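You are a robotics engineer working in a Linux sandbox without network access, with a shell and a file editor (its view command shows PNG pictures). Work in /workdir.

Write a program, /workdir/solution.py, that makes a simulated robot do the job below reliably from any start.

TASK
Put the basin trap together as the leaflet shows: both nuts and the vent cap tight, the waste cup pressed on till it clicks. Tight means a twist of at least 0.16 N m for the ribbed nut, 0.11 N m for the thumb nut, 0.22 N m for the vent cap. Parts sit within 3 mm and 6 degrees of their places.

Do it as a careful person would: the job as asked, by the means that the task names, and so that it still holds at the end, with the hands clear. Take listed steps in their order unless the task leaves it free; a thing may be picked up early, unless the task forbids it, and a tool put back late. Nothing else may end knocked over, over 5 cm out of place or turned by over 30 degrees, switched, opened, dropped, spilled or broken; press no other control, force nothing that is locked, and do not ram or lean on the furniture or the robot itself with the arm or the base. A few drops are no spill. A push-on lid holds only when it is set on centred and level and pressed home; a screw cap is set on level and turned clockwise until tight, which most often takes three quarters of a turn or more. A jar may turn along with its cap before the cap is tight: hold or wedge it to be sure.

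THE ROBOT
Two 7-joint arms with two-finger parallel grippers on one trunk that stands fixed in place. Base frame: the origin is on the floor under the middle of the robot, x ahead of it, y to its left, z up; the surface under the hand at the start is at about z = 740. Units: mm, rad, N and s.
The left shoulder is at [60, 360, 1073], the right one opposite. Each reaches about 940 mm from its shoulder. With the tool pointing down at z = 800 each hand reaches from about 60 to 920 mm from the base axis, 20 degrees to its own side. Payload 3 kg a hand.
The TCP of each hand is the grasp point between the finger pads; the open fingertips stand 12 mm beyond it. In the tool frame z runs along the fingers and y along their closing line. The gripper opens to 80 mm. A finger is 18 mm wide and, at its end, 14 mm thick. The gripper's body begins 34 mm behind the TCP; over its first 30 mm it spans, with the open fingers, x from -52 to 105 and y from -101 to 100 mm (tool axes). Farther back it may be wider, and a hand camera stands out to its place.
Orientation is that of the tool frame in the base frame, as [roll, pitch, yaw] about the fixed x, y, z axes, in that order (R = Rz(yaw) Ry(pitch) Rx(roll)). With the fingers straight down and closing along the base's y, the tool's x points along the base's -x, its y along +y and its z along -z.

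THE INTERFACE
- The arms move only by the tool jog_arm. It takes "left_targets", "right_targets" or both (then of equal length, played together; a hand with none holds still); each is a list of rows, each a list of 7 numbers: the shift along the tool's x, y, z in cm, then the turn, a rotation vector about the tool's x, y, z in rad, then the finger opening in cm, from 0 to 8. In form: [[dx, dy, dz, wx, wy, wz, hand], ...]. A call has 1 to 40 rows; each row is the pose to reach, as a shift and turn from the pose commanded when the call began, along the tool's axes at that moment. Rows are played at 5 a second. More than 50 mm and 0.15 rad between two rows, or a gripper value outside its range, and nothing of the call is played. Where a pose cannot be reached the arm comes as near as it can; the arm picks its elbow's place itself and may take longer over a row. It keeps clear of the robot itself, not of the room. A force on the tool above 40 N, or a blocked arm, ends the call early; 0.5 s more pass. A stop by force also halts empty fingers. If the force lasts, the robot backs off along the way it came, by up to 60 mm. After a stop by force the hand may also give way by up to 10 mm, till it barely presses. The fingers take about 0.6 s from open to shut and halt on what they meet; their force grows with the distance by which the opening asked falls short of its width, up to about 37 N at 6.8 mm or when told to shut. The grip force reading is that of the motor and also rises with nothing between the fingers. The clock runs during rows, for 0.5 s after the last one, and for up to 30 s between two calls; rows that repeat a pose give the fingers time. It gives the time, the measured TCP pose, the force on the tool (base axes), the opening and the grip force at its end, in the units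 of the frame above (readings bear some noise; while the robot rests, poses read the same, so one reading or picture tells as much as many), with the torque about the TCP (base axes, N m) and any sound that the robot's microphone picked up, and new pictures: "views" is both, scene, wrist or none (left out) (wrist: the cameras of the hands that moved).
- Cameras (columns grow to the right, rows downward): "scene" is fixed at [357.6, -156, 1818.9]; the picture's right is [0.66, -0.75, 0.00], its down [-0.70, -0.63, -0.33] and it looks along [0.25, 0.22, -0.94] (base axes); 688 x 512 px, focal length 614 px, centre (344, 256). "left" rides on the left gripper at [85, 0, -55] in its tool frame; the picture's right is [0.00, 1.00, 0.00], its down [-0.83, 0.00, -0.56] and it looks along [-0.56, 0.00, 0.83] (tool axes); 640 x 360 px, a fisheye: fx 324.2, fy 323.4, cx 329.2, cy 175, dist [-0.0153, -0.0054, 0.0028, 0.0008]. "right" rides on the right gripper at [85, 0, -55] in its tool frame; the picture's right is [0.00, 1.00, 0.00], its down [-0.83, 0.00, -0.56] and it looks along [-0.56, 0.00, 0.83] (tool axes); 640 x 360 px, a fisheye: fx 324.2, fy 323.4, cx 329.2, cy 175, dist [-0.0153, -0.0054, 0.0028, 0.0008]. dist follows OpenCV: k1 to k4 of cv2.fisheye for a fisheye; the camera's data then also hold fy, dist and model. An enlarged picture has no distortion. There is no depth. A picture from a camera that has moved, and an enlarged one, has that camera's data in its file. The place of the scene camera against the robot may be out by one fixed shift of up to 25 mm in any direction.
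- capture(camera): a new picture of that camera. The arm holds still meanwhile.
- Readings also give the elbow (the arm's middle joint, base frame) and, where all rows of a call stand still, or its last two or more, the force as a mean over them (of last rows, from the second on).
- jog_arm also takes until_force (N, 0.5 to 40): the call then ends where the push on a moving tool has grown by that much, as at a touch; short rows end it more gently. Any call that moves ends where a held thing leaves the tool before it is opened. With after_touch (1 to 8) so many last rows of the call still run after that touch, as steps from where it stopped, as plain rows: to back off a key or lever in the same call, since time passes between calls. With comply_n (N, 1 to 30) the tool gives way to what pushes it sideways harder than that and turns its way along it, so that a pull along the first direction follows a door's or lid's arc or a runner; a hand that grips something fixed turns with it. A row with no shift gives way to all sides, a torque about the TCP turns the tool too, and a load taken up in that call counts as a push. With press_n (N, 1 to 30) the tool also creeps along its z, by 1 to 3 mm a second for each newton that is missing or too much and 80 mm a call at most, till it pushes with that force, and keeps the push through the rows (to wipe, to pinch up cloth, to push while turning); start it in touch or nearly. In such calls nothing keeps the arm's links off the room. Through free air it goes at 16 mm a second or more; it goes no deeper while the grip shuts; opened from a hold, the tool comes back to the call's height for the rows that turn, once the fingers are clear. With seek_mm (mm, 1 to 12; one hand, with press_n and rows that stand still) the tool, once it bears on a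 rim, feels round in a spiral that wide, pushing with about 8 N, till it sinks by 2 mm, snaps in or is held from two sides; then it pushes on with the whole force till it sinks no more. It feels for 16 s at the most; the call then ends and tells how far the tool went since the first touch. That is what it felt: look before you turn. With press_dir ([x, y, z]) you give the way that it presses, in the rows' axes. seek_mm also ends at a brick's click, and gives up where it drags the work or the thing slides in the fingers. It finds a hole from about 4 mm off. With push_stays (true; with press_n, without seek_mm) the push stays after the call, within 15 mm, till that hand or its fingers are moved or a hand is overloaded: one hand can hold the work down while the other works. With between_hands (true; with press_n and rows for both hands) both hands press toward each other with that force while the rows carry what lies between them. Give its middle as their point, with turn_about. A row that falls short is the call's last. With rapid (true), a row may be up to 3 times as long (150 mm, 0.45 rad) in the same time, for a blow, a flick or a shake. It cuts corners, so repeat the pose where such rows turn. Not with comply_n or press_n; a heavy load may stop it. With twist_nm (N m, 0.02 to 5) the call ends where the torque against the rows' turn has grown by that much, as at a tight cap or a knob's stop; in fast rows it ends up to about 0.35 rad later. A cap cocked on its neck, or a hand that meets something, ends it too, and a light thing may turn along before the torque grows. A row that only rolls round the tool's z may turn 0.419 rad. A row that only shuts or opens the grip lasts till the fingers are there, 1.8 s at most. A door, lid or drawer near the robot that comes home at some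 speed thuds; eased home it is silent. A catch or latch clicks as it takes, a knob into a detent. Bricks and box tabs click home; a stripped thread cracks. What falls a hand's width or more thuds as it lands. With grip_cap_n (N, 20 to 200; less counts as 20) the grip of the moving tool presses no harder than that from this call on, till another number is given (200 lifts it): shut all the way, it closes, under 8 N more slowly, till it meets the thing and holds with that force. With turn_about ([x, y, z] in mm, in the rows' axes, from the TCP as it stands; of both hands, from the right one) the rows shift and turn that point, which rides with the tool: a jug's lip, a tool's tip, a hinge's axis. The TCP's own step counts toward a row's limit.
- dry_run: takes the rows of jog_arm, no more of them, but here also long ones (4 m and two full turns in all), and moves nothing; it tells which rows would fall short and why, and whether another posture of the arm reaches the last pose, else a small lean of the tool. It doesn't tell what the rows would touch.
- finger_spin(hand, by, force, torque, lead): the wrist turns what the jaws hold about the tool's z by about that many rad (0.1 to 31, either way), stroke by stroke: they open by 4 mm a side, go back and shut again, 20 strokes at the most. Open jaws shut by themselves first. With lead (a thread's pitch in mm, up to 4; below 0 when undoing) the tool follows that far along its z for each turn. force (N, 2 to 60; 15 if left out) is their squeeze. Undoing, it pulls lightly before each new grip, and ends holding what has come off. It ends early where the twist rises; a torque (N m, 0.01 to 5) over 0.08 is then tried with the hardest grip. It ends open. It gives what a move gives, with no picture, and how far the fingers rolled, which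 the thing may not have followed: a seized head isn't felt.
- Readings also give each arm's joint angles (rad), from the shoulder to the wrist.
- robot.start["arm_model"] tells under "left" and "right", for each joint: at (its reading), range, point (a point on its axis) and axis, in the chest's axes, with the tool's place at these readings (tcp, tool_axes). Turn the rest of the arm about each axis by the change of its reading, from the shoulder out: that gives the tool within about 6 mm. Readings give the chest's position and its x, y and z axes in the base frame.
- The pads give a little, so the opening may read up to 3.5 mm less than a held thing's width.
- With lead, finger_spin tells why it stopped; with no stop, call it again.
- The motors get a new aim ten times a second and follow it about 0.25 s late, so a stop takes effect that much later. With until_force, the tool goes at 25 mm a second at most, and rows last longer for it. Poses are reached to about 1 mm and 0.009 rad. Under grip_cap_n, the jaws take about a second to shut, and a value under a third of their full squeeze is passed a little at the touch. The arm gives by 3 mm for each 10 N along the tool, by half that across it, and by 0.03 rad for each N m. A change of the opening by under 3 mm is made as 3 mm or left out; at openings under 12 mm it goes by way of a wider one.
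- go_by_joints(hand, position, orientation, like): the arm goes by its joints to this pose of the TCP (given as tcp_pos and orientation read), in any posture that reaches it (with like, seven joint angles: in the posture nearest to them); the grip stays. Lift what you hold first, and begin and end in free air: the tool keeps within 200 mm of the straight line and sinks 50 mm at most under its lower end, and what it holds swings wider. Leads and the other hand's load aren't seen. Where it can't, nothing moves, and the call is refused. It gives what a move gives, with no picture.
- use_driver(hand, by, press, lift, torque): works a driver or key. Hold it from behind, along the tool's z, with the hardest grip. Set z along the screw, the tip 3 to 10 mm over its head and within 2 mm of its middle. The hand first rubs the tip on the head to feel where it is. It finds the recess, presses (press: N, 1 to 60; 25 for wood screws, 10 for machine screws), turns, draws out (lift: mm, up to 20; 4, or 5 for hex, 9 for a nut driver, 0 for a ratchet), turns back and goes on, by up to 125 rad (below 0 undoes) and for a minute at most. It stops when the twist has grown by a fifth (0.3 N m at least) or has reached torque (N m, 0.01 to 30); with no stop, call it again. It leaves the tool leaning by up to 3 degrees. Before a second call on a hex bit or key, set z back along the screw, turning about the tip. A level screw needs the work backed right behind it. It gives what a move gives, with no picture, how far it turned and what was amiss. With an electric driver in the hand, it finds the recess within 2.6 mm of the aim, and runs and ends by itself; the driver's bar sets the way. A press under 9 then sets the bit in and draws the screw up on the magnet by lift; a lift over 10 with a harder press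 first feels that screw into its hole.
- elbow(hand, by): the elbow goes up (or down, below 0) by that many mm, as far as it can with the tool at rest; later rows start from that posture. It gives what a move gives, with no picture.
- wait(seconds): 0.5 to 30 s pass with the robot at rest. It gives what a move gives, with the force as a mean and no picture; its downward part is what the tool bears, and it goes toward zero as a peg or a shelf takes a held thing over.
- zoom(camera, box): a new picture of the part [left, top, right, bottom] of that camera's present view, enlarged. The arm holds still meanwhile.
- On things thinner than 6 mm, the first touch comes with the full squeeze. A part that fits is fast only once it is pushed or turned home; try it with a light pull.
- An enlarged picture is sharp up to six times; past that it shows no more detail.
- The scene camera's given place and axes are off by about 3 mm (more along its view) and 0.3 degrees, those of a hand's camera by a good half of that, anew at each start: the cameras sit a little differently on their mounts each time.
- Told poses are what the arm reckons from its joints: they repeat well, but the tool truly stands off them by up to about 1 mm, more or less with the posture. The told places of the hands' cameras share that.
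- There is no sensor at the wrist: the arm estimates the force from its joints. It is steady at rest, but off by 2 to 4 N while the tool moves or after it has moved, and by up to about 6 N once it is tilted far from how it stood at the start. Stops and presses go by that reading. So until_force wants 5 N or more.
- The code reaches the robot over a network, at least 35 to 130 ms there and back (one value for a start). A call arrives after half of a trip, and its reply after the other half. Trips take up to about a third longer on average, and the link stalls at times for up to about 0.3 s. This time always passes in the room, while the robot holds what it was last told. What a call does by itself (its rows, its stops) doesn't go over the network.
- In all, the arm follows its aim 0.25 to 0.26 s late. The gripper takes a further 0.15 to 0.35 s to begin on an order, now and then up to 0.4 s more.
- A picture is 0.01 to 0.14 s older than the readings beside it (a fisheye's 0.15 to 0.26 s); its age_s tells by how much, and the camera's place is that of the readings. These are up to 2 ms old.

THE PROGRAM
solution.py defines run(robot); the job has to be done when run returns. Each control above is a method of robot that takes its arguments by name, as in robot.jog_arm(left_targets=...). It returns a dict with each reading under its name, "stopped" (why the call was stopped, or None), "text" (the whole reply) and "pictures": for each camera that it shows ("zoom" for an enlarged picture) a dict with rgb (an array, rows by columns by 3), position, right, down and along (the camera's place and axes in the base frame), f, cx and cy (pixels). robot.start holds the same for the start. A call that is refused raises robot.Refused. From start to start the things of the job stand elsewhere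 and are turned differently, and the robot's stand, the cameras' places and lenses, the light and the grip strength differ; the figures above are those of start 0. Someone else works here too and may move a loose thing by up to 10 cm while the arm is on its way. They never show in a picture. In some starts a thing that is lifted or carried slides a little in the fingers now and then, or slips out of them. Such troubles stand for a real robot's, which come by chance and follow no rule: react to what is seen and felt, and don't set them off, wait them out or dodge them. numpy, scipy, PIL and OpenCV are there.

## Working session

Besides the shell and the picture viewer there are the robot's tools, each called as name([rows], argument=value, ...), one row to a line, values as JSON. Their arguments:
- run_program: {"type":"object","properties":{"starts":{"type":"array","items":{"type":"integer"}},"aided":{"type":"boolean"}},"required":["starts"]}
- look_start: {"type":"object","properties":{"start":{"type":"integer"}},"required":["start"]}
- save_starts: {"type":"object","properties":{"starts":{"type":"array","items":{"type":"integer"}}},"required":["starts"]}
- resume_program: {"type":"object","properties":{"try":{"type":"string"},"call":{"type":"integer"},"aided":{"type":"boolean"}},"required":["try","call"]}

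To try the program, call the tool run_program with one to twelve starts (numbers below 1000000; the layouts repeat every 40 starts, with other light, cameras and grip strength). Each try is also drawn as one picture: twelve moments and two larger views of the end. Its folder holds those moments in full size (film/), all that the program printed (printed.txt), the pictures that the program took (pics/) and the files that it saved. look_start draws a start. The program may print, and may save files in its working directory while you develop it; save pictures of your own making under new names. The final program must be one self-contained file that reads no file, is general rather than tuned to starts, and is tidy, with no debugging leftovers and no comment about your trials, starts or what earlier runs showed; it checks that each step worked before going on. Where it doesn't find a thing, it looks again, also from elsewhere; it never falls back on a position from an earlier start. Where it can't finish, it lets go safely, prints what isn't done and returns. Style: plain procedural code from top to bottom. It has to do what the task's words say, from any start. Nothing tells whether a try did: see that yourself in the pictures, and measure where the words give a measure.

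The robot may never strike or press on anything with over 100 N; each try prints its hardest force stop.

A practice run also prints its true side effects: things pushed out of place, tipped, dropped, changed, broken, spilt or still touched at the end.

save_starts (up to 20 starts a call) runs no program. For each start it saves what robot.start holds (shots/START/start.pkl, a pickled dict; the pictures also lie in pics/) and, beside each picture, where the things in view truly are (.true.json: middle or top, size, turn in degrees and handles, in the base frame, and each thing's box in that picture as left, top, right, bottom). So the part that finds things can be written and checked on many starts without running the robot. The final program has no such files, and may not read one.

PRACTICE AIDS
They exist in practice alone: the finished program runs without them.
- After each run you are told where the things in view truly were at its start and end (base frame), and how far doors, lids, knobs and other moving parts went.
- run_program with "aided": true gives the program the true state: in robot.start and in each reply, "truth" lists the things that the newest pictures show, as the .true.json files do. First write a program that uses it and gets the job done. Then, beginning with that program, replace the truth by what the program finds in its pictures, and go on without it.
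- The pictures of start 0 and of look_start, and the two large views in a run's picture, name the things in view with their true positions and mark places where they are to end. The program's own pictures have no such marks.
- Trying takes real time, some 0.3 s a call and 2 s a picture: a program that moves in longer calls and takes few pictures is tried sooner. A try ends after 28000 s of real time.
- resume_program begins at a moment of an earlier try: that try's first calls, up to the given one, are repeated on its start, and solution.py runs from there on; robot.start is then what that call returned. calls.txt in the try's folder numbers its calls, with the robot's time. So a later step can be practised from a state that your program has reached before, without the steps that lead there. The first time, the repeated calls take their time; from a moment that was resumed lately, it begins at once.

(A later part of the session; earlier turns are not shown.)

```bash
cd /workdir; cat src/60_look.py src/65_search.py; cat dev/rs.sh dev/mk.sh; ls
```

```text
# ---------------------------------------------------------------- looking over the table

def look_at(robot, spots):
    """Wide views of these spots of the table, each by the hand on its side."""
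    views = []
    for x, y in sorted(spots, key=lambda spot: (spot[1] < 0, spot)):
        hand = 'right' if y < 0 else 'left'
        arm = ARMS[hand]
        offset = np.array([max(x - 50, 340), np.clip(y, -560, 600)]) - arm['shoulder'][:2]
        at = np.r_[arm['shoulder'][:2] + offset * min(1, 700 / np.linalg.norm(offset)), 1100]
        travel(robot, hand, at, tool_axes(0, np.arctan2(x - at[0] + 60, 450) - 0.59), 80)
        picture = robot.capture(camera=hand)['pictures'][hand]
        arm.setdefault('table tint', table_tint(picture['rgb']))
        picture = dict(picture, position=picture['position'] + arm['axes'] @ arm['lens_shift'] + arm['bias'])
        views.append(as_view(picture, arm['at'], arm['axes'], arm['width']))
    return views


def table_spots(rows, columns):
    """Spots of the table, given from the trap."""
    middle = FIXTURES['trap'][0]
    return [(middle[0] + x, middle[1] + y) for x in rows for y in columns]


def stays(views, name, found):
    """Tells whether a part is still at its place: it is found there, or its colour shows there and no other part fits."""
    foot, axis = PARTS[name]
    gaps = {other: np.linalg.norm((found[other][0] - middle_of(name, foot, axis))[:2]) for other in found}
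    if min(gaps.values(), default=99) < 30:
        return gaps.get(name, 99) < 12
    colour = widened(from_above(views, LOOKS[name], TABLE + 18), 6)
    return colour[cells_of(hull_points(name, foot, axis))].mean() > 0.4


def note_parts(views):
    """Brings the places of the loose parts up to date with what these views show. Those that have moved are in doubt."""
    for view in views:
        hide_fixtures(view)
    shown = from_above(views, COLOURS, TABLE) > 0.85
    names = [name for name in STEPS if name not in MOUNTED and (name not in PARTS or shown[cells_of(PARTS[name][0])])]
    found = find_parts(views, names)
    for name in names:
        if name in PARTS and not stays(views, name, found):
            LAST_SEEN[name] = (found.get(name) or PARTS[name])[0]
        if name in found and (name in LAST_SEEN or name not in PARTS):
            PARTS[name] = found[name][:2]


def survey(robot):
    """Finds the trap, the board, the leaflet and the parts."""
    views = []
    for spots in ([(x, y) for x in (550, 770) for y in (-170, 170)],
                  [(x, y) for x in (430, 660, 900) for y in (-330, 0, 330)]):
        views += look_at(robot, spots)
        middle, yaw, fit = find_fixture(views, 'trap', True)
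        if fit > 0.35:
            break
    else:
        raise Trouble('the trap is not to be seen')
    FIXTURES['trap'] = middle, yaw
    distance = np.linalg.norm(GRID - middle[:2], axis=-1)
    for rows, columns in (((-90, 130), (-400, 450)), ((-170, 40, 250), (-300, 0, 300, 560))):
        views += look_at(robot, table_spots(rows, columns))
        FIXTURES['trap'] = find_fixture(views, 'trap', distance < 40)[:2]
        FIXTURES['board'] = find_fixture(views, 'board', distance > 150)[:2]
        FIXTURES['leaflet'] = find_fixture(views, 'leaflet', (GRID[..., 0] > middle[0] + 120) & (distance < 550))[:2]
        PARTS.clear()
        note_parts(views)
        if all(name in PARTS for name in STEPS):
            break
    BARE[:] = from_above(views, ['table'], TABLE) > 0.6
    for name in STEPS:
        if name not in PARTS:
            LAST_SEEN[name] = middle
    PARTS['inlet'], PARTS['vent'] = ((rim, UP) for rim in placed('trap', [(0, 45, 125), (0, -45, 145)]))


def calibrate(robot, hand):
    """Finds how a hand's camera sits on its mount, by looking at one thing from three sides."""
    arm = ARMS[hand]
    for name in sorted(PARTS, key=lambda name: (name in STEPS, np.linalg.norm(PARTS[name][0] - arm['shoulder']))):
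        foot = PARTS[name][0]
        at = foot + UP * (HEIGHT[name] + 55)
        frames = np.array([tool_axes(easy_yaw(hand, at) + yaw) for yaw in (1.7, 0, -1.7)])
        if name in RINGS or ease(hand, np.tile(at, (3, 1)), frames, tool_points(80), heights(PARTS), TABLE).min() < 0:
            continue
        sights = []
        for axes in frames:
            travel(robot, hand, at, axes, 80)
            sights.append((arm['axes'], measure(robot, hand, name, foot, sideways=9, depth=7, above=-10)))
        rows = np.vstack([np.c_[np.eye(2), -axes[:2, :2]] for axes, fit in sights])
        seen = np.array([fit.foot for axes, fit in sights])
        answer = np.linalg.lstsq(rows, seen[:, :2].ravel(), rcond=None)[0]
        if min(fit.share for axes, fit in sights) > 0.7 and np.abs(rows @ answer - seen[:, :2].ravel()).max() < 0.7:
            arm['lens_shift'] = np.r_[answer[2:], seen[:, 2].mean() - foot[2]]
            return
    raise Trouble(f'the {hand} camera could not be set right')


def viewpoints(name, foot, axis=UP):
    """The easiest pose of each hand over a place from which it sees a part there, the easier one first."""
    at, field = middle_of(name, foot, axis), heights(PARTS)
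    at[2] = max(hull_points(name, foot, axis)[:, 2].max() + 45, widened(field, 30)[cells_of(at)] - 15)
    poses = [easiest(poses_over(hand, at, tool_points(80), field, TABLE, -20)) for hand in ARMS]
    return {pose.hand: pose for pose in sorted(filter(None, poses), key=lambda pose: -pose.ease)}


def measure_necks(robot):
    """Measures the necks with each hand that gets over them, and makes the hands agree on where they are."""
    measured = []
    for hand, arm in ARMS.items():
        for neck in sorted(('inlet', 'vent'), key=lambda neck: neck not in measured):
            pose = viewpoints(neck, PARTS[neck][0]).get(hand)
            if not pose or (neck in measured and arm['bias'].any()):
                continue
            travel(robot, hand, pose.at, pose.axes, 80)
            fit = measure(robot, hand, neck, PARTS[neck][0], sideways=9, depth=2)
            if fit.share < 0.7:
                raise Trouble(f'the {TITLE[neck]} is not where it seemed to be')
            off = (fit.foot - PARTS[neck][0]) * [1, 1, 0]
            if neck in measured:
                arm.update(bias=-off, at=arm['at'] - off, aim=arm['aim'] - off)
            else:
                PARTS[neck] = PARTS[neck][0] + off, UP
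                measured.append(neck)
    if len(measured) < 2:
        raise Trouble('the trap is out of reach')
    middle, across = (PARTS['inlet'][0] + PARTS['vent'][0]) / 2, PARTS['inlet'][0] - PARTS['vent'][0]
    FIXTURES['trap'] = np.r_[middle[:2], TABLE], np.arctan2(-across[0], across[1])


# ---------------------------------------------------------------- looking for a part that has gone astray

def forget(name):
    """Notes that a part isn't where it was thought to be, and gives the trouble to raise."""
    foot, axis = PARTS.pop(name)
    LAST_SEEN[name] = middle_of(name, foot, axis)
    return Trouble(f'the {TITLE[name]} is not where it should be')


def look_alikes(name, fit, eye):
    """The two poses of a ring that show much the same outline from one place."""
    middle = middle_of(name, fit.foot, fit.axis)
    sight = unit(eye - middle)
    return [(middle - axis * HEIGHT[name] / 2, axis) for axis in (fit.axis, 2 * sight * (sight @ fit.axis) - fit.axis)]


def examine(robot, hand, name, guesses):
    """The fit that a close picture bears out best, starting from these guesses at a part's foot and axis; None if none."""
    picture = close_up(robot, hand, np.vstack([hull_points(name, *guess) for guess in guesses]), 12)
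    fits = [fit_part(picture, name, foot, axis, 8, 5, tilt, -99, stack_under(name, foot))
            for foot, axis in guesses for tilt in ((0, 0.3) if level(axis) else (0.3,))]
    if name in RINGS and not on_neck(name, guesses[0][0]):
        fits += [fit_part(picture, name, foot, axis, 5, 12, 0.2, -99, stack_under(name, foot))
                 for foot, axis in look_alikes(name, max(fits, key=lambda fit: fit.support), picture['position'])]
    for fit in sorted(fits, key=lambda fit: -fit.support):
        if (fit.share > 0.72 and hull_points(name, fit.foot, fit.axis)[:, 2].min() > TABLE - 5
                and colour_share(picture, ARMS[hand]['table tint'], name, fit) > 0.35):
            return fit


def found(name, fit):
    foot, axis = fit.foot, fit.axis
    if name in RINGS and axis[2] < 0:
        foot, axis = foot + axis * HEIGHT[name], -axis
    PARTS[name] = foot, axis
    LAST_SEEN.pop(name)


def find_on_neck(robot, name):
    """Looks for a part on its neck, from where it belongs up to where it may have caught."""
    step = STEPS[name]
    rim = PARTS[step.neck][0]
    guesses = [(rim + UP * z, UP) for z in np.arange(step.home, max(step.set_on, step.home) + 12, 8)]
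    if name in RINGS:
        tilt, off, low = (0.15, 10, 0) if name == 'gasket' else (0.45, 1, 5)
        for towards in np.radians(np.arange(0, 360, 45)):
            guesses.append((rim + UP * (step.set_on - low) + off * leaning(np.pi / 2, towards), leaning(tilt, towards)))
    for pose in viewpoints(name, rim + UP * step.set_on).values():
        travel(robot, pose.hand, pose.at, pose.axes, 80)
        fit = examine(robot, pose.hand, name, guesses)
        if fit:
            return fit


def best_view(name, foot, axis):
    """The pose from which a hand sees most of a loose part, from as near as may be; None if no hand gets over it."""
    points, field, poses = hull_points(name, foot, axis), heights(PARTS), []
    for hand in ARMS:
        for rise in (45, 85, 125, 165):
            at = np.r_[middle_of(name, foot, axis)[:2], points[:, 2].max() + rise]
            for pose in (pose for pose in poses_over(hand, at, tool_points(80), field, TABLE, -20) if pose.ease >= 0):
                share = share_in_view(hand, pose.at[None], pose.axes[None], points, field)[0]
                poses.append(pose._replace(ease=pose.ease + 30 * share + (165 - rise) / 10))
    return easiest(poses)


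def find_on_table(robot, name, spots):
    """Looks for a part, standing or fallen, in wide views of these spots, and then closely where it seems to be."""
    views = look_at(robot, spots)
    note_parts(views)
    PARTS.pop(name, None)
    for poses in likely_poses(views, name)[:3]:
        guesses = [(foot, axis) for k, (foot, axis, fit) in enumerate(poses) if k < 3 or level(axis)]
        guesses += [(laid(name, middle_of(name, foot, axis), -axis), -axis) for foot, axis in guesses if not level(axis)]
        pose = best_view(name, *guesses[0])
        if pose:
            travel(robot, pose.hand, pose.at, pose.axes, 80)
            fit = examine(robot, pose.hand, name, guesses)
            if fit:
                rests = laid(name, middle_of(name, fit.foot, fit.axis), fit.axis)
                return fit._replace(foot=rests) if abs(rests[2] - fit.foot[2]) < 3 else fit


def search(robot, name):
    """Looks for a part where it was last seen, then all over the table, each time from other places."""
    x, y = place = LAST_SEEN[name][:2]
    shift = CHANCE.uniform(-70, 70, 2)
    PARTS.pop(name, None)
    at_neck = np.linalg.norm(place - PARTS[STEPS[name].neck][0][:2]) < 60 and all(n in MOUNTED for n in steps_before(name))
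    fit = (at_neck and find_on_neck(robot, name)
           or find_on_table(robot, name, [(x - 70, y - 70), (x - 70, y + 70), (x + 110, y)])
           or find_on_table(robot, name, table_spots(shift[0] + [-120, 110], shift[1] + [-500, -170, 170, 500])))
    if not fit:
        raise Trouble(f'the {TITLE[name]} is not to be seen')
    found(name, fit)


#!/bin/bash
# dev/rs.sh TRY CALL [TRY CALL ...] < extra : dev build with those states inlined; extra defines run() and calls restore(robot)
cd /workdir
python3 - "$@" > /tmp/extra.py <<'PY'
import sys,base64,zlib
a=sys.argv[1:]
b=[(int(c),base64.b64encode(zlib.compress(open('/workdir/runs/%s/state_%s.pkl'%(t,c),'rb').read())).decode()) for t,c in zip(a[::2],a[1::2])]
print('''
def restore(robot):
    import pickle,base64,zlib
    all_=[(c,pickle.loads(zlib.decompress(base64.b64decode(b)))) for c,b in %r]
    c,s=min(all_,key=lambda cs:sum(np.linalg.norm(cs[1]['ARMS'][h]['at']-robot.start[h+'_tcp_pos']) for h in ARMS if h+'_tcp_pos' in robot.start))
    for h in ARMS: ARMS[h].update(s['ARMS'][h])
    FIXTURES.update(s['FIXTURES']); PARTS.update(s['PARTS']); LAST_SEEN.update(s['LAST_SEEN']); MOUNTED.extend(s['MOUNTED'])
    BARE[:]=np.unpackbits(s['BARE'])[:BARE.size].reshape(BARE.shape)>0
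    [ARMS[h].setdefault('aim',ARMS[h]['at']) for h in ARMS]; note(robot.start); _c[0]=c
'''%b)
PY
cat >> /tmp/extra.py
dev/mk.sh /tmp/extra.py
#!/bin/bash
# dev build: src + logging (+ extra file given as argument); 'final' = src only
cd /workdir
if [ "$1" = final ]; then cat src/*.py > solution.py; else cat src/*.py $1 dev/log.py > solution.py; fi
python3 -m py_compile solution.py && python3 dev/lint.py
__pycache__
data
dev
pics
runs
shots
solution.py
src
start0
```

```bash
cd /workdir; cat src/50_reach.py; cat dev/t_drag.py; sed -n 1,60p src/40_survey.py; ls runs | tail -20
```

```text
# ---------------------------------------------------------------- reach and clearance

def chain(hand, joints):
    """For rows of joint angles: the points and the directions of the joints' axes, and the tool's place and axes."""
    model = ARMS[hand]['model']
    spin, shift = np.tile(np.eye(3), (len(joints), 1, 1)), np.zeros((len(joints), 3))
    points, directions = [], []
    for k in range(7):
        points.append(spin @ model['point'][k] + shift)
        directions.append(spin @ model['axis'][k])
        spin = turn(directions[k] * (joints[:, k] - model['at'][k])[:, None]) @ spin
        shift = points[k] - spin @ model['point'][k]
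    return np.stack(points, 1), np.stack(directions, 1), spin @ model['tcp'] + shift, spin @ model['tool_axes'].T


def solve_joints(hand, ats, axes, joints):
    """Joint angles for tool poses, sought from the given ones, and how far each set stays from the joints' ends."""
    low, high = ARMS[hand]['model']['range'].T
    for damping in np.geomspace(100, 3, 30):
        points, directions, at, frames = chain(hand, joints)
        miss = np.c_[ats - at, 300 * Rotation.from_matrix(axes @ frames.transpose(0, 2, 1)).as_rotvec()]
        rates = np.concatenate([np.cross(directions, at[:, None] - points), 300 * directions], 2)
        step = rates @ np.linalg.solve(rates.transpose(0, 2, 1) @ rates + damping ** 2 * np.eye(6), miss[..., None])
        joints = np.clip(joints + np.clip(step[..., 0], -0.4, 0.4), low, high)
    leeway = np.minimum(joints - low, high - joints).min(1)
    return joints, np.where(np.linalg.norm(miss, axis=1) < 0.5, leeway, -1)


def box_skin(x, y, z, step):
    """Points on the faces of a box."""
    sides = [np.linspace(a, b, int(np.ceil((b - a) / step)) + 1) for a, b in (x, y, z)]
    grid = np.stack(np.meshgrid(*sides), -1).reshape(-1, 3)
    return grid[((grid == grid.min(0)) | (grid == grid.max(0))).any(1)]


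# The gripper's body, its camera and the last two links in the tool frame, and the lower half of a ball.
HAND = np.vstack([*[box_skin((-x, x), (-101, 101), (z, z), 11)
                    for x, z in zip(np.linspace(21, 30, 6), np.linspace(-33, -100, 6))],
                  box_skin((-52, -26), (-17, 17), (-90, -49), 12), box_skin((26, 76), (-14, 14), (-95, -60), 14),
                  [88, 0, -57] + box_skin((-13, 13), (-13, 13), (-13, 13), 9) @ turn([0, 0.59, 0]),
                  box_skin((-33, 33), (44, 92), (-157, -106), 16), box_skin((-12, 12), (-101, -44), (-150, -106), 16),
                  *[circle(45 if z > -160 else 49, z, 24) for z in range(-106, -300, -24)]])
BALL = np.vstack([circle(np.sin(a), -np.cos(a), int(3 + 22 * np.sin(a))) for a in np.arange(0.1, 1.6, 0.28)])
# The forearm as balls: how far back from the wrist, how far toward the robot's middle, and the radius.
FOREARM = np.array([(0, -5, 58), (0, 40, 56), (0, 80, 56), (50, 85, 46), (95, 80, 40), (140, 70, 40), (190, 50, 46),
                    (240, 20, 58), (290, 0, 62), (340, 0, 64), (390, 0, 70)])
# The angle of the elbow at which the arm is longest.
STRAIGHT = 0.48


def tool_points(opening, holds=None):
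    """Points all over the hand, its fingers and what they hold, in the tool frame."""
    gap = opening / 2
    finger = np.vstack([box_skin((-9, 9), (gap, gap + 15), (-12, 12), 5),
                        box_skin((-11, 11), (gap + 5, gap + 28), (-34, -22), 8)])
    load = [hull_points(holds['name'], holds['foot'], holds['axis'])] if holds else []
    return np.vstack([HAND, finger, finger * [1, -1, 1], *load])


def arm_points(hand, joints, tool):
    """Points all over the tool and under the forearm, for rows of joint angles."""
    points, directions, at, axes = chain(hand, joints)
    sign = np.sign(ARMS[hand]['shoulder'][1])
    middles = points[:, 4:5] + sign * FOREARM[:, :2] @ (directions[:, 4:6] * [[1], [-1]])
    balls = middles[:, :, None] + FOREARM[:, 2, None, None] * BALL
    return np.concatenate([at[:, None] + tool @ axes.transpose(0, 2, 1), balls.reshape(len(joints), -1, 3)], 1)


def within_reach(hand, ats, axes):
    """Places of the tool, drawn in where the arm would be fully stretched, and how many mm it is short of that."""
    model = ARMS[hand]['model']
    shoulder, elbow, wrist = model['point'][[0, 3, 5]]
    offset, pointing = model['tool_axes'] @ (model['tcp'] - wrist), axes[..., 2]
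    line = ats - offset[2] * pointing - shoulder
    line -= np.hypot(*offset[:2]) * unit(line - pointing * (line * pointing).sum(-1, keepdims=True))
    spare = np.linalg.norm(elbow - shoulder) + np.linalg.norm(wrist - elbow) - np.linalg.norm(line, axis=-1)
    return ats + unit(line * [1, 1, 0]) * 1.1 * np.minimum(spare - 3, 0)[..., None], spare


def elbow_up(hand, ats, axes):
    """The arm's usual posture for tool poses, and how far it stays from the joints' ends."""
    model = ARMS[hand]['model']
    roll = model['axis'][6] @ model['tool_axes'][2]
    seeds = np.tile([0, 0.5, 0, 1.7, 0, 0.94, 0], (len(ats), 1))
    seeds[:, 0] = bearing(hand, ats) * model['axis'][0][2]
    seeds[:, 6] = (bearing(hand, ats) - heading(hand, ats, axes)) * roll
    return solve_joints(hand, within_reach(hand, ats, axes)[0], axes, seeds)


def cells_of(points):
    """The rows and columns of the grid that lie under these points."""
    cells = np.clip(np.round((points[..., :2] - GRID[0, 0]) / CELL), 0, np.array(GRID.shape[:2]) - 1).astype(np.int32)
    return cells[..., 0], cells[..., 1]


def heights(parts, skip=()):
    """The height of the fixtures and of these parts at each cell."""
    solids = [placed(name, box_corners(*block)) for name in FIXTURES if name not in skip for block in BLOCKS[name]]
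    for name, (foot, axis) in parts.items():
        rims = hull_points(name, foot, axis).reshape(-1, 20, 3)
        solids += [] if name in skip else list(np.concatenate([rims, np.roll(rims, 1, 0)], 1))
    field = np.full(GRID.shape[:2], TABLE, np.float32)
    for points in sorted(solids, key=lambda solid: solid[:, 2].max()):
        cv2.fillConvexPoly(field, cv2.convexHull(np.stack(cells_of(points)[::-1], 1)), float(points[:, 2].max()))
    return field


def widened(field, margin):
    size = 2 * round(margin / CELL) + 1
    return cv2.dilate(field, cv2.getStructuringElement(cv2.MORPH_ELLIPSE, (size, size)))


def room(points, field, floor):
    """How many mm, up to 21, each set of points keeps from all that stands out of the floor; -1 if it meets something."""
    cells, kept = cells_of(points), np.full(len(points), -1.0)
    for margin in (0, 3, 6, 9, 15, 21):
        tops = widened(field, margin)[cells]
        kept[(points[..., 2] >= np.where(tops > floor + 0.5, tops + min(margin, 9), floor)).all(1)] = margin
    return kept


def share_in_view(hand, ats, axes, points, field):
    """For each of these tool poses, the share of the points that the hand's camera sees over what stands about."""
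    eyes = ats + axes @ ARMS[hand]['lens']['position']
    rays = points + (eyes[:, None, None] - points) * np.linspace(0.08, 0.8, 16)[:, None, None]
    return (rays[..., 2] > field[cells_of(rays)]).all(1).mean(1)


def other_hand(hand):
    return 'left' if hand == 'right' else 'right'


def resting_pose(hand):
    shoulder = ARMS[hand]['shoulder']
    return shoulder + [290, 70 * np.sign(shoulder[1]), 50], tool_axes(0)


def ease(hand, ats, axes, tool, field, floor, least_spare=4.0):
    """How well the arm stands at each of these tool poses; below 0 it can't, or it comes too near something."""
    (joints, leeway), spare = elbow_up(hand, ats, axes), within_reach(hand, ats, axes)[1]
    kept = room(arm_points(hand, joints, tool), field, floor)
    twist = np.abs(heading(hand, ats, axes) - easy_yaw(hand, ats))
    merit = 10 + np.sqrt(np.clip(kept, 0, 15)) * 2 + np.sqrt(np.clip(spare, 0, 64)) - 0.4 * twist ** 2
    apart = np.linalg.norm((ats - resting_pose(other_hand(hand))[0])[:, :2], axis=1)
    return np.where((kept >= 3) & (spare > least_spare) & (leeway > 0.03) & (twist < 2.55) & (apart > 200), merit, -1)


Pose = namedtuple('Pose', 'hand at axes ease')


def easiest(poses):
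    """The easiest of these poses; None if the arm can take none of them."""
    return max((pose for pose in poses if pose.ease >= 0), key=lambda pose: pose.ease, default=None)


def poses_over(hand, at, tool, field, floor, least_spare, aside=0.0):
    """The choices of holding the tool straight down at a place, or so far from it along the tool's y, all round."""
    frames = np.array([tool_axes(easy_yaw(hand, at) + yaw) for yaw in np.linspace(-2.2, 2.2, 23)])
    ats = at + aside * frames[..., 1]
    return [Pose(hand, *choice) for choice in zip(ats, frames, ease(hand, ats, frames, tool, field, floor, least_spare))]


def go_by_joints(robot, hand, at, axes, joints):
    """Takes a hand to a pose in the posture nearest to these joint angles. Tells whether the robot found a way."""
    position, orientation = (at - ARMS[hand]['bias']).tolist(), Rotation.from_matrix(axes).as_euler('xyz').tolist()
    try:
        note(robot.go_by_joints(hand=hand, position=position, orientation=orientation, like=joints.tolist()))
    except robot.Refused:
        return False
    return True


def raise_elbow(robot, hand):
    """The elbow drifts sideways as the wrist turns. This brings it back up, where it is clear of the room."""
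    joints = ARMS[hand]['joints']
    shoulder, elbow, wrist = chain(hand, joints[None])[0][0, [0, 3, 5]]
    drift = angle_between(unit(np.cross(wrist - shoulder, elbow - shoulder)), unit(np.cross(wrist - shoulder, UP)))
    if drift > 0.3 and joints[3] > STRAIGHT:
        note(robot.elbow(hand=hand, by=200))


def go_home(robot, hand):
    """Takes a hand that is high over the table to its own side by its joints. Tells whether the robot found a way."""
    at, axes = resting_pose(hand)
    joints = elbow_up(hand, at[None], axes[None])[0][0]
    return any(go_by_joints(robot, hand, at + shift, axes, joints) for shift in ([0, 0, 60], [100, 0, 60], [200, 0, 100]))


def regain_posture(robot, hand):
    """An arm that is stretched past straight, or wound up to the end of a joint, doesn't find back by itself."""
    arm, (low, high) = ARMS[hand], ARMS[hand]['model']['range'].T
    if arm['joints'][3] < STRAIGHT:
        at, seed = arm['at'] + 25 * unit(arm['shoulder'] - arm['at']) + UP * 10, arm['joints'].copy()
        seed[3] = 2 * STRAIGHT
        go_by_joints(robot, hand, at, arm['axes'], solve_joints(hand, at[None], arm['axes'][None], seed[None])[0][0])
    elif np.minimum(arm['joints'] - low, high - arm['joints']).min() < 0.08:
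        move(robot, hand, np.r_[arm['at'][:2], max(arm['at'][2], TABLE + 340)], step=15)
        go_home(robot, hand)


def unwind(robot, hand):
    """Rolls the tool back if its strokes have ended with the wrist at an end of its range."""
    arm, model = ARMS[hand], ARMS[hand]['model']
    wound = (arm['joints'][6] - model['range'][6].mean()) * (model['axis'][6] @ model['tool_axes'][2])
    if abs(wound) > 2.75:
        follow(robot, hand, [(arm['at'], arm['axes'] @ turn(-UP * roll)) for roll in np.linspace(0, wound, 23)])
        raise_elbow(robot, hand)


def park(robot, hand):
    """Takes a hand up and to its own side, with the arm in its usual posture."""
    at, axes = resting_pose(hand)
    joints = elbow_up(hand, at[None], axes[None])[0][0]
    if np.linalg.norm(ARMS[hand]['at'] - at) > 70:
        pass_over(robot, hand, at, axes)
        if np.abs(ARMS[hand]['joints'] - joints).max() > 0.25:
            go_by_joints(robot, hand, at, axes, joints)


def travel(robot, hand, at, axes, opening=None):
    """Takes a hand to a pose, with the other one out of the way."""
    if 'steadies' not in ARMS[other_hand(hand)]:
        park(robot, other_hand(hand))
    pass_over(robot, hand, at, axes, opening)


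def pass_over(robot, hand, at, axes, opening=None):
    """Takes a hand to a pose, or as near as it reaches, along a path that rises over whatever stands between.

    A part is carried no higher than need be."""
    arm = ARMS[hand]
    poses = [(arm['at'], arm['axes'])] + poses_between(hand, (arm['at'], arm['axes']), (at, axes), 25)
    ats, frames = (np.array(column) for column in zip(*poses))
    tool = np.vstack([tool_points(width, arm['holds']) for width in {arm['width'], opening or arm['width']}])
    if arm['holds']:
        ats[1:-1, 2] = ats[:, 2].min()
        tool = np.vstack([tool, arm['holds']['as taken']])
    points = arm_points(hand, elbow_up(hand, ats, frames)[0], tool)
    levels = ats[:, 2] + np.maximum(widened(heights(PARTS), 27)[cells_of(points)] + 15 - points[..., 2], 0).max(1)
    index = np.arange(len(levels))
    levels = (levels - 36 * np.maximum(np.abs(index[:, None] - index) - 1, 0)).max(1)
    ats[:, 2] = np.minimum(np.maximum.accumulate(levels), np.maximum.accumulate(levels[::-1])[::-1])
    path = list(zip(within_reach(hand, ats, frames)[0], frames))
    at = within_reach(hand, at, axes)[0]
    stopped = ats[0, 2] > arm['at'][2] + 2 and move(robot, hand, *path[0])
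    arm['opening'] = arm['opening'] if opening is None else opening
    path = [(arm['at'], arm['axes']), *path[1:]]
    rows = [pose for start, end in zip(path, path[1:]) for pose in poses_between(hand, start, end, 45)] + path[-1:]
    stopped = stopped or follow(robot, hand, rows + poses_between(hand, path[-1], (at, axes), 15) + [(at, axes)] * 3)
    if stopped:
        regain_posture(robot, hand)
        raise Trouble(f'the {hand} hand did not get through: {stopped}')
    raise_elbow(robot, hand)


import sys,time; sys.path.insert(0,'dev')
import util,numpy as np
for st,name in (('077_start747/state_316.pkl','cover'),('066_start222/state_72.pkl','washer'),('047_start283/'+sys.argv[1],'thumb')):
    try: L=util.state(st)
    except Exception as e: print(st,e); continue
    t=time.time(); w=L['way_to_drag'](name); m,y=L['FIXTURES']['trap']
    print(st,name,L['PARTS'][name],'from trap',((L['PARTS'][name][0]-m)@L['turn'](L['UP']*y)).round(),'%.1f s'%(time.time()-t))
    if w: print('   ',w[0].hand,w[0].at,'z axis',w[0].axes[:,2],'ease %.1f'%w[0].ease,'stroke',w[1])
# ---------------------------------------------------------------- finding things in wide pictures

# log(green / red), log(green / blue) and log(green), each less that of the table top: middles, then spreads.
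COLOURS = {
    'table': ((0, 0, -0.1), (0.09, 0.08, 0.45)),
    'white': ((-0.25, -0.18, 0.3), (0.06, 0.07, 0.45)),
    'dark': ((-0.31, -0.08, -1.15), (0.11, 0.14, 0.42)),
    'wood': ((-0.47, 0.19, 0), (0.1, 0.13, 0.45)),
    'blue': ((-0.1, -0.58, -0.35), (0.16, 0.17, 0.4)),
    'red': ((-1.05, 0.08, -0.5), (0.22, 0.16, 0.4)),
    'green': ((0.3, 0.42, 0.0), (0.16, 0.15, 0.45)),
    'yellow': ((-0.43, 1.15, 0.1), (0.17, 0.36, 0.5)),
}
LOOKS = {'pipe': ('white', 'dark', 'blue'), 'washer': ('blue',), 'nut': ('white', 'dark'), 'ring': ('red',),
         'seat': ('green',), 'float': ('yellow',), 'cap': ('white', 'dark'), 'cup': ('white', 'dark', 'yellow'),
         'gasket': ('dark',), 'strainer': ('white', 'dark'), 'thumb': ('yellow',), 'cover': ('white', 'dark')}

# The things that stay on the table are told by patches seen from above: colour, height, x and y ranges, weight.
# Their x points away from the robot and their y to its left.
PATCHES = {
    'trap': [('wood', 12, (-50, 50), (-110, 110), 2), ('wood', 12, (-62, 62), (-122, 122), -1),
             ('white', 100, (-18, 18), (-125, 62), 2), ('white', 100, (-30, 30), (-137, 74), -1)],
    'board': [('wood', 11, (-30, 30), (-145, 145), 2), ('wood', 11, (-40, 40), (-155, 155), -1),
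              ('table', 11, (-30, 30), (-145, 145), -2), ('table', 11, (-40, 40), (-155, 155), 1)],
    'leaflet': [('table', 0, (-116, -96), (-210, 210), 1), ('table', 0, (-96, -76), (-210, 210), -1),
                ('white', 0, (-96, -76), (-210, 210), 0.5),
                ('table', 40, (-86, -46), (-230, 230), 1), ('table', 40, (-86, -46), (-210, 210), -1.5)],
}
# Their solid blocks, and the blocks round the trap's two necks: x, y and z ranges.
BLOCKS = {
    'trap': [((-50, 50), (-110, 110), (0, 12)), ((-33, 33), (-51, 51), (0, 59)), ((-22, 22), (-132, -45), (76, 128))],
    'board': [((-30, 30), (-145, 145), (0, 8)), ((-8, 8), (-145, 145), (0, 17))],
    'leaflet': [((-96 + 0.5 * z, 97), (-210, 210), (z, z + 5)) for z in range(0, 265, 5)],
}
NECK_BLOCKS = [((-20, 20), (25, 66), (0, 122)), ((-20, 20), (-66, -25), (0, 145))]
CELL = 3.0
GRID = np.stack(np.meshgrid(np.arange(240, 1200, CELL), np.arange(-760, 860, CELL), indexing='ij'), -1)
BARE = np.zeros(GRID.shape[:2], bool)  # where the table top has been seen


def placed(name, points):
    """Points of a fixture's own frame in the base frame."""
    middle, yaw = FIXTURES[name]
    return middle + np.asarray(points, float) @ turn(UP * yaw).T


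def ground(point):
    """The height of what a part would lie on at this place: the trap's stand, the board's rib or the table."""
    for name, top in (('trap', 12), ('board', 17)):
        middle, yaw = FIXTURES[name]
        x, y, z = BLOCKS[name][0]
        if (np.abs((point - middle) @ turn(UP * yaw))[:2] < [x[1], y[1]]).all():
            return TABLE + top
    return TABLE


def laid(name, place, axis):
    """The foot of a part with this axis that lies on the ground with its middle over a place."""
    foot = place - axis * HEIGHT[name] / 2
    return foot + UP * (ground(place) - hull_points(name, foot, axis)[:, 2].min())
075_start736
076_start738
077_start740
077_start741
077_start742
077_start743
077_start744
077_start745
077_start746
077_start747
077_start748
077_start749
077_start760
077_start761
078_start741
079_start741
080_start747
081_start222
082_start747
083_start222
```

```bash
cd /workdir; ls runs/077_start747 | head -30; ls runs/077_start747/film; python3 dev/t_drag.py x 2>&1 | head; cat dev/util.py | head -60; tail -30 runs/077_start747/printed.txt
```

```text
calls.pkl
calls.txt
film
film.png
fit_001_inlet.jpg
fit_001_inlet.pkl
fit_002_inlet.jpg
fit_002_inlet.pkl
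fit_003_inlet.jpg
fit_003_inlet.pkl
fit_004_vent.jpg
fit_004_vent.pkl
fit_005_vent.jpg
fit_005_vent.pkl
fit_006_vent.jpg
fit_006_vent.pkl
fit_007_inlet.jpg
fit_007_inlet.pkl
fit_008_vent.jpg
fit_008_vent.pkl
fit_009_inlet.jpg
fit_009_inlet.pkl
fit_010_pipe.jpg
fit_010_pipe.pkl
fit_011_pipe.jpg
fit_011_pipe.pkl
fit_012_inlet.jpg
fit_012_inlet.pkl
fit_013_pipe.jpg
fit_013_pipe.pkl
00_0s.png
01_31s.png
02_78s.png
03_106s.png
04_138s.png
05_198s.png
06_257s.png
07_433s.png
08_595s.png
09_732s.png
10_1072s.png
11_1179s.png
077_start747/state_316.pkl cover (array([ 609.21, -159.03,  740.84]), array([-0.01, -0.05,  1.  ])) from trap [ -30. -130.    1.] 0.5 s
    left [ 597.09 -168.64  776.51] z axis [ 0.66  0.16 -0.73] ease 20.3 stroke [-53.62 -45.     0.  ]
066_start222/state_72.pkl washer (array([717.41,  47.41, 752.  ]), array([0., 0., 1.])) from trap [27. 76. 12.] 0.5 s
    left [713.34  62.96 775.11] z axis [-0.25 -0.41 -0.88] ease 21.9 stroke [-12.16  68.94   0.  ]
047_start283/x list index out of range
import json, numpy as np, glob, os
from PIL import Image
def load(path):
    path=path.replace('.png','').replace('.json','')
    d=json.load(open(path+'.json'))
    d={k:(np.array(v) if isinstance(v,list) else v) for k,v in d.items()}
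    d['rgb']=np.array(Image.open(path+'.png').convert('RGB'))
    return d
def montage(ims,out,cols,size=None):
    import cv2
    if size: ims=[cv2.resize(i,(size,int(i.shape[0]*size/i.shape[1])),interpolation=cv2.INTER_AREA) for i in ims]
    h=max(i.shape[0] for i in ims); w=max(i.shape[1] for i in ims)
    S=np.zeros((h*((len(ims)+cols-1)//cols),w*min(cols,len(ims)),3),np.uint8)
    for k,i in enumerate(ims): S[(k//cols)*h:(k//cols)*h+i.shape[0],(k%cols)*w:(k%cols)*w+i.shape[1]]=i if i.ndim==3 else i[...,None]
    Image.fromarray(S).save(out)
def lib(upto='99'):
    ns={}
    for f in sorted(glob.glob('/workdir/src/*.py')):
        if os.path.basename(f)[:2]<=upto: exec(compile(open(f).read(),f,'exec'),ns)
    return ns
def sdata(i):
    import pickle, cv2
    d=pickle.load(open('/workdir/data/survey_%d.pkl'%i,'rb'))
    for p in d['pics']: p['rgb']=cv2.imdecode(p['rgb'],1)
    return d
NAMES={'inlet pipe':'pipe','blue washer':'washer','red ring':'ring','valve seat':'seat','valve float':'float','black gasket':'gasket','strainer':'strainer','drain cover':'cover','ribbed nut':'nut','vent cap':'cap','waste cup':'cup','thumb nut':'thumb','ribbed board':'board','leaflet':'leaflet'}
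def state(path):
    """the library with a saved state loaded"""
    import pickle, types
    L=lib(); s=pickle.load(open(glob.glob('/workdir/runs/'+path)[0],'rb'))
    for h in L['ARMS']: L['ARMS'][h].update(s['ARMS'][h])
    for k in ('FIXTURES','PARTS','LAST_SEEN'): L[k].update(s[k])
    L['MOUNTED'].extend(s['MOUNTED']); B=L['BARE']; B[:]=np.unpackbits(s['BARE'])[:B.size].reshape(B.shape)>0
    np.set_printoptions(suppress=True,precision=2,linewidth=200)
    return L
Trouble: the drain cover slipped out of the fingers.
Trouble: no hand gets at the drain cover.
Trouble: no hand gets at the drain cover.
Trouble: no hand gets at the drain cover.
Trouble: no hand gets at the drain cover.
Trouble: no hand gets at the drain cover.
Trouble: no hand gets at the drain cover.
Trouble: no hand gets at the drain cover.
Not mounted: drain cover
```

View /workdir/runs/077_start747/film/11_1179s.png

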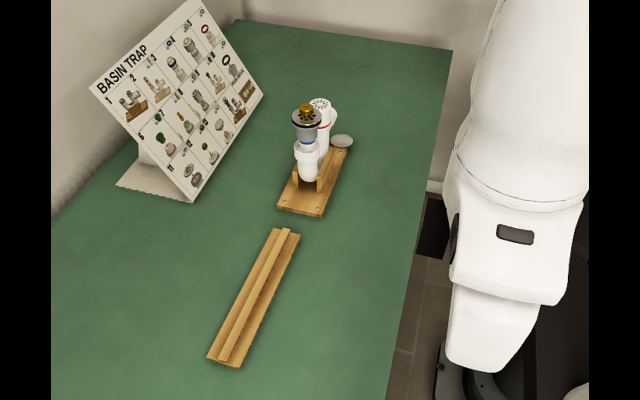

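```bash
cd /workdir; cp src/70_take.py data/70_take_with_drag.py; cp data/src_v11/* src/; cat dev/seg.sh; dev/seg.sh 077_start741 cap 2>&1 | head -40; grep -n "" runs/077_start741/calls.txt | sed -n 195,225p | cut -c1-220
```

```text
#!/bin/bash
# dev/seg.sh RUN PART [lines] : harness log from the drop to the result
awk "/DROPPED $2/{f=1} f{print} /RESULT $2/{if(f)exit}" /workdir/runs/$1/log.txt | grep -v 'FIT.*examine\|raise_elbow\|<park\|  -> [a-z]*\[\|== mount\|== search\|TROUBLE in search' | sed 's/jog_arm<//; s/array//g; s/F \[[^]]*\]//; s/d(tool).*up /up /' | cut -c1-150 | head -${3:-14}
195:195 510.0 s jog_arm
196:196 512.0 s jog_arm
197:197 514.1 s jog_arm
198:198 515.5 s jog_arm
199:199 516.6 s jog_arm
200:200 520.1 s jog_arm
201:201 520.2 s zoom
202:202 520.7 s zoom
203:203 522.9 s jog_arm
204:204 525.4 s jog_arm
205:205 533.5 s finger_spin
206:206 538.5 s jog_arm
207:207 539.2 s jog_arm
208:208 541.6 s jog_arm
209:209 543.2 s jog_arm
210:210 545.3 s jog_arm
211:211 546.9 s jog_arm
212:212 549.0 s jog_arm
213:213 551.0 s jog_arm
214:214 612.3 s finger_spin
215:215 617.4 s jog_arm
216:216 618.2 s jog_arm
217:217 637.1 s finger_spin
218:218 638.5 s jog_arm
219:219 639.9 s jog_arm
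220:220 640.8 s jog_arm
221:221 645.6 s jog_arm
222:222 645.7 s zoom
223:223 647.9 s jog_arm
224:224 652.9 s jog_arm
225:225 653.9 s elbow
```

```bash
cd /workdir; awk '/== mount.*float/{f=1} /== mount.*cup/{exit} f{print}' runs/077_start741/log.txt | sed 's/jog_arm<//; s/array//g' | cut -c1-230 | tail -42; echo; awk '/== mount.*cap/{f=1} /== mount.*cup/{exit} f{print}' runs/077_start742/log.txt | sed 's/jog_arm<//; s/array//g' | cut -c1-230 | tail -26
```

```text
[178 t482] take<mount  r [ 585.6 -307.   790.5] w 26.1 F [-3.4 -0.8  2.2]  
[179 t484] take<mount  r [ 585.9 -307.2  774.4] w 26.1 F [-3.1 -0.5  1.2] {'until_force': 8} 
[180 t485] take<mount  r [ 586.  -307.2  774.5] w 10.8 F [-2.1 -0.4  0.4]  
[181 t487] take<mount  r [ 584.8 -306.9  798.9] w 10.8 F [-0.8  0.1 -1.4]  
[184 t492]   FIT 37 check_load float [ 641.88 -174.4   933.82] d(tool) [-0.5 -0.6  0.5] tilt [ 0.2 -0.1] up 1 share 0.96 sup 25 col 0.86  true [640.0, -175.0, 951.0] tilt 0
[185 t492]   FIT 38 set_on seat [ 641.08 -174.85  872.42] d(tool) [ 0.8  0.  -1.7] tilt [-0.4 -0.2] up 0 share 0.88 sup 48 col 0.86  true [640.0, -175.0, 883.0] tilt 0
[186 t494] set_on<mount  r [ 639.  -175.5  931.9] w 10.8 F [-1.6 -1.4  1. ]  
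[187 t496] set_on<mount  r [ 638.7 -175.8  908.9] w 10.8 F [-3.7 -0.7  5.8] {'until_force': 6} 
[188 t499] let_go<set_on  r [ 638.6 -175.8  908.9] w 23.8 F [-2.5 -0.3  1.3]  
[189 t501] let_go<set_on  r [ 639.1 -175.7  941.5] w 23.8 F [-2.7 -0.6  0.7]  
[189 t501] == in_place float
[192 t504]   FIT 39 in_place float [ 640.51 -175.41  874.44] d(tool) [-0.1  0.  -0.4] tilt [ 0.2 -0.1] up 0 share 0.99 sup 30 col 0.96  true [639.0, -176.0, 891.0] tilt 0
[192 t504]   FIT 40 in_place float [ 640.45 -175.61  874.52] d(tool) [ 0.1 -0.  -0.5] tilt [-0.1 -0. ] up 0 share 0.99 sup 30 col 0.95  true [639.0, -176.0, 891.0] tilt 0
[192 t504]   -> True
[192 t504] == mount cap
[194 t508]   FIT 41 aim_at cap [ 515.45 -228.9   739.67] d(tool) [ 3.1 -1.   0.3] tilt [0.  0.1] up 0 share 0.99 sup 46 col 0.90  true [514.0, -229.0, 761.0] tilt 0
[195 t510] take<mount  r [ 513.8 -228.6  798.6] w 60.8 F [-2.9  0.1  1.6]  
[196 t512] take<mount  r [ 513.7 -229.1  773.8] w 60.8 F [-2.6 -0.9  0.8] {'until_force': 8} 
[197 t514] take<mount  r [ 513.7 -229.   773.8] w 45.7 F [-2.7 -0.8  0.9]  
[198 t516] take<mount  r [ 513.4 -230.2  799.8] w 45.7 F [-1.3 -0.8  0.1]  
[201 t520]   FIT 42 check_load cap [ 640.62 -172.71  947.09] d(tool) [-0.8  0.2  0.9] tilt [0.2 0.3] up 1 share 0.99 sup 30 col 0.93  true [639.0, -173.0, 969.0] tilt 1
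[202 t520]   FIT 43 set_on seat [ 640.67 -175.37  872.39] d(tool) [ 1.5  0.1 -1.7] tilt [ 0.1 -0.4] up 0 share 0.91 sup 46 col 0.71  true [640.0, -175.0, 883.0] tilt 0
[203 t523] set_on<mount  r [ 637.9 -175.6  945.4] w 45.7 F [-2.2 -0.6  1.3]  
[204 t525] set_on<mount  r [ 638.2 -175.2  917.8] w 45.0 F [-1.3 -0.6  0.6] {'until_force': 6} ['TOUCH']
[205 t534] spin<set_on finger_spin r [ 637.8 -175.6  916.6] w 68.0 F [-1.5 -0.8  1.9] {'by': 3, 'torque': 0.36, 'lead': 3} ['fingers rolled: 3.002', 'strokes: 2']
[206 t538] unwind<spin  r [ 637.7 -175.4  916.3] w 68.0 F [-2.5 -0.7  1.2]  
[207 t539] unwind<spin  r [ 637.9 -175.8  916.4] w 68.0 F [-1.5  0.4 -0.7]  
[208 t542] let_go<set_on  r [ 637.1 -175.6  916.6] w 79.9 F [-1.5 -0.5  1. ]  
[209 t543] let_go<set_on  r [ 638.  -176.   951.4] w 79.9 F [-2.9 -0.7  0.3]  
[211 t547] screw_tight<finish  r [ 638.8 -175.9  925.8] w 59.9 F [-2.3  0.3  1.4] {'until_force': 6} 
[212 t549] screw_tight<finish  r [ 639.2 -175.9  916.5] w 59.9 F [-2.  -0.4  1.3] {'until_force': 5} 
[213 t551] screw_tight<finish  r [ 639.3 -176.   916.4] w 45.2 F [-3.4 -0.1 -0.4]  
[214 t612] spin<screw_tight finger_spin r [ 639.8 -174.5  908.8] w 68.0 F [-3.3  0.2  0.1] {'by': 20, 'torque': 0.36, 'lead': 3} ['fingers rolled: 15.708', 'strokes: 6']
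[215 t617] unwind<spin  r [ 639.4 -174.2  908.5] w 68.0 F [-2.  -0.3  0.4]  
[216 t618] unwind<spin  r [ 639.9 -174.4  909.3] w 68.0 F [-3.2 -1.   0.3]  
[217 t637] spin<screw_tight finger_spin r [ 639.8 -174.7  908. ] w 69.5 F [-2.2 -1.1  1.9] {'by': 20, 'torque': 0.36, 'lead': 3} ['fingers rolled: 1.239', 'strokes: 3', 'stopped: the twist at the wrist rose to the torque asked for
[218 t638] screw_tight<finish  r [ 639.8 -174.8  908. ] w 69.5 F [-2.2 -1.1  1.8]  
[219 t640] screw_tight<finish  r [ 639.1 -175.4  945.8] w 69.5 F [-1.5  1.4 -0.1]  
[219 t640] == in_place cap
[222 t646]   FIT 44 in_place cap [ 641.03 -174.75  874.88] d(tool) [-0.9 -0.1 -1.9] tilt [ 0.3 -0.1] up 0 share 0.99 sup 31 col 0.92  true [640.0, -175.0, 896.0] tilt 0
[222 t646]   FIT 45 in_place cap [ 641.09 -174.62  874.81] d(tool) [-1.  -0.1 -1.8] tilt [ 0.4 -0.1] up 0 share 0.99 sup 31 col 0.92  true [640.0, -175.0, 896.0] tilt 0
[222 t646]   -> True

[191 t512] == mount cap
[193 t518]   FIT 41 aim_at cap [ 616.89 -435.5   739.76] d(tool) [-0.6  2.7  0.2] tilt [ 0.1 -0.4] up 0 share 0.99 sup 46 col 0.93  true [616.0, -437.0, 761.0] tilt 0
[194 t520] take<mount  r [ 614.6 -438.1  799.8] w 60.0 F [ 0.4 -1.3 -3.8]  
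[195 t522] take<mount  r [ 614.9 -437.7  774.7] w 60.0 F [ 0.2 -0.6 -0.6] {'until_force': 8} 
[196 t523] take<mount  r [ 614.8 -437.8  774.7] w 45.1 F [-0.1 -0.8  0.1]  
[197 t525] take<mount  r [ 614.7 -437.8  799.8] w 45.1 F [ 1.  -1.2 -0.6]  
[199 t530]   FIT 42 check_load cap [693.42 -74.18 947.57] d(tool) [-0.9  0.   0.9] tilt [-0.   0.2] up 1 share 0.99 sup 31 col 0.93  true [692.0, -76.0, 969.0] tilt 0
[200 t530]   FIT 43 set_on seat [691.63 -74.42 872.35] d(tool) [ 0.   1.  -1.7] tilt [-0.5 -0.2] up 0 share 0.92 sup 47 col 0.70  true [690.0, -75.0, 883.0] tilt 0
[201 t533] set_on<mount  r [690.1 -77.8 947.1] w 45.1 F [-0.3 -2.1 -2.6]  
[202 t536] set_on<mount  r [690.2 -77.3 918.7] w 45.1 F [-0.2  0.6 -1.2] {'until_force': 6} ['TOUCH']
[203 t553] spin<set_on finger_spin r [688.3 -75.6 918.2] w 68.5 F [-0.4 -3.  -1. ] {'by': 3, 'torque': 0.36, 'lead': 3} ['fingers rolled: 3.002', 'strokes: 3']
[204 t555] let_go<set_on  r [688.3 -75.6 918.2] w 80.0 F [-0.1 -3.1 -1. ]  
[205 t557] let_go<set_on  r [688.7 -76.  953.3] w 80.0 F [ 0.3 -1.5 -2.8]  
[207 t562] screw_tight<finish  r [690.  -75.9 925.5] w 60.0 F [ 0.8 -1.4 -1.8] {'until_force': 6} 
[208 t564] screw_tight<finish  r [689.9 -77.3 917.3] w 60.0 F [-0.1 -0.8 -1.2] {'until_force': 5} 
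[209 t566] screw_tight<finish  r [689.5 -76.6 917.2] w 45.1 F [-0.9 -0.1 -0.7]  
[210 t644] spin<screw_tight finger_spin r [690.8 -76.  910. ] w 68.5 F [ 1.7 -0.4 -3.3] {'by': 20, 'torque': 0.36, 'lead': 3} ['fingers rolled: 18.029', 'strokes: 8', 'stopped: the twist at the wrist rose to the torque asked for']
[211 t646] screw_tight<finish  r [690.8 -76.  910. ] w 68.5 F [ 1.6 -0.5 -3.4]  
[212 t647] screw_tight<finish  r [689.8 -76.4 945.1] w 68.5 F [ 1.1 -0.9 -1. ]  
[212 t647] == in_place cap
[215 t653]   FIT 44 in_place cap [691.47 -73.67 872.79] d(tool) [-0.1  0.6  0.2] tilt [-0.1 -0.2] up 0 share 0.99 sup 33 col 0.91  true [690.0, -75.0, 893.0] tilt 0
[215 t653]   FIT 45 in_place cap [691.5  -73.57 872.74] d(tool) [-0.2  0.6  0.3] tilt [-0.  -0.2] up 0 share 0.99 sup 33 col 0.92  true [690.0, -75.0, 893.0] tilt 0
[215 t653]   -> True
```

```bash
cd /workdir; dev/mk.sh final; cmp solution.py data/final_v11.py && echo same
```

```text
unused: []
longest line 124
same
```

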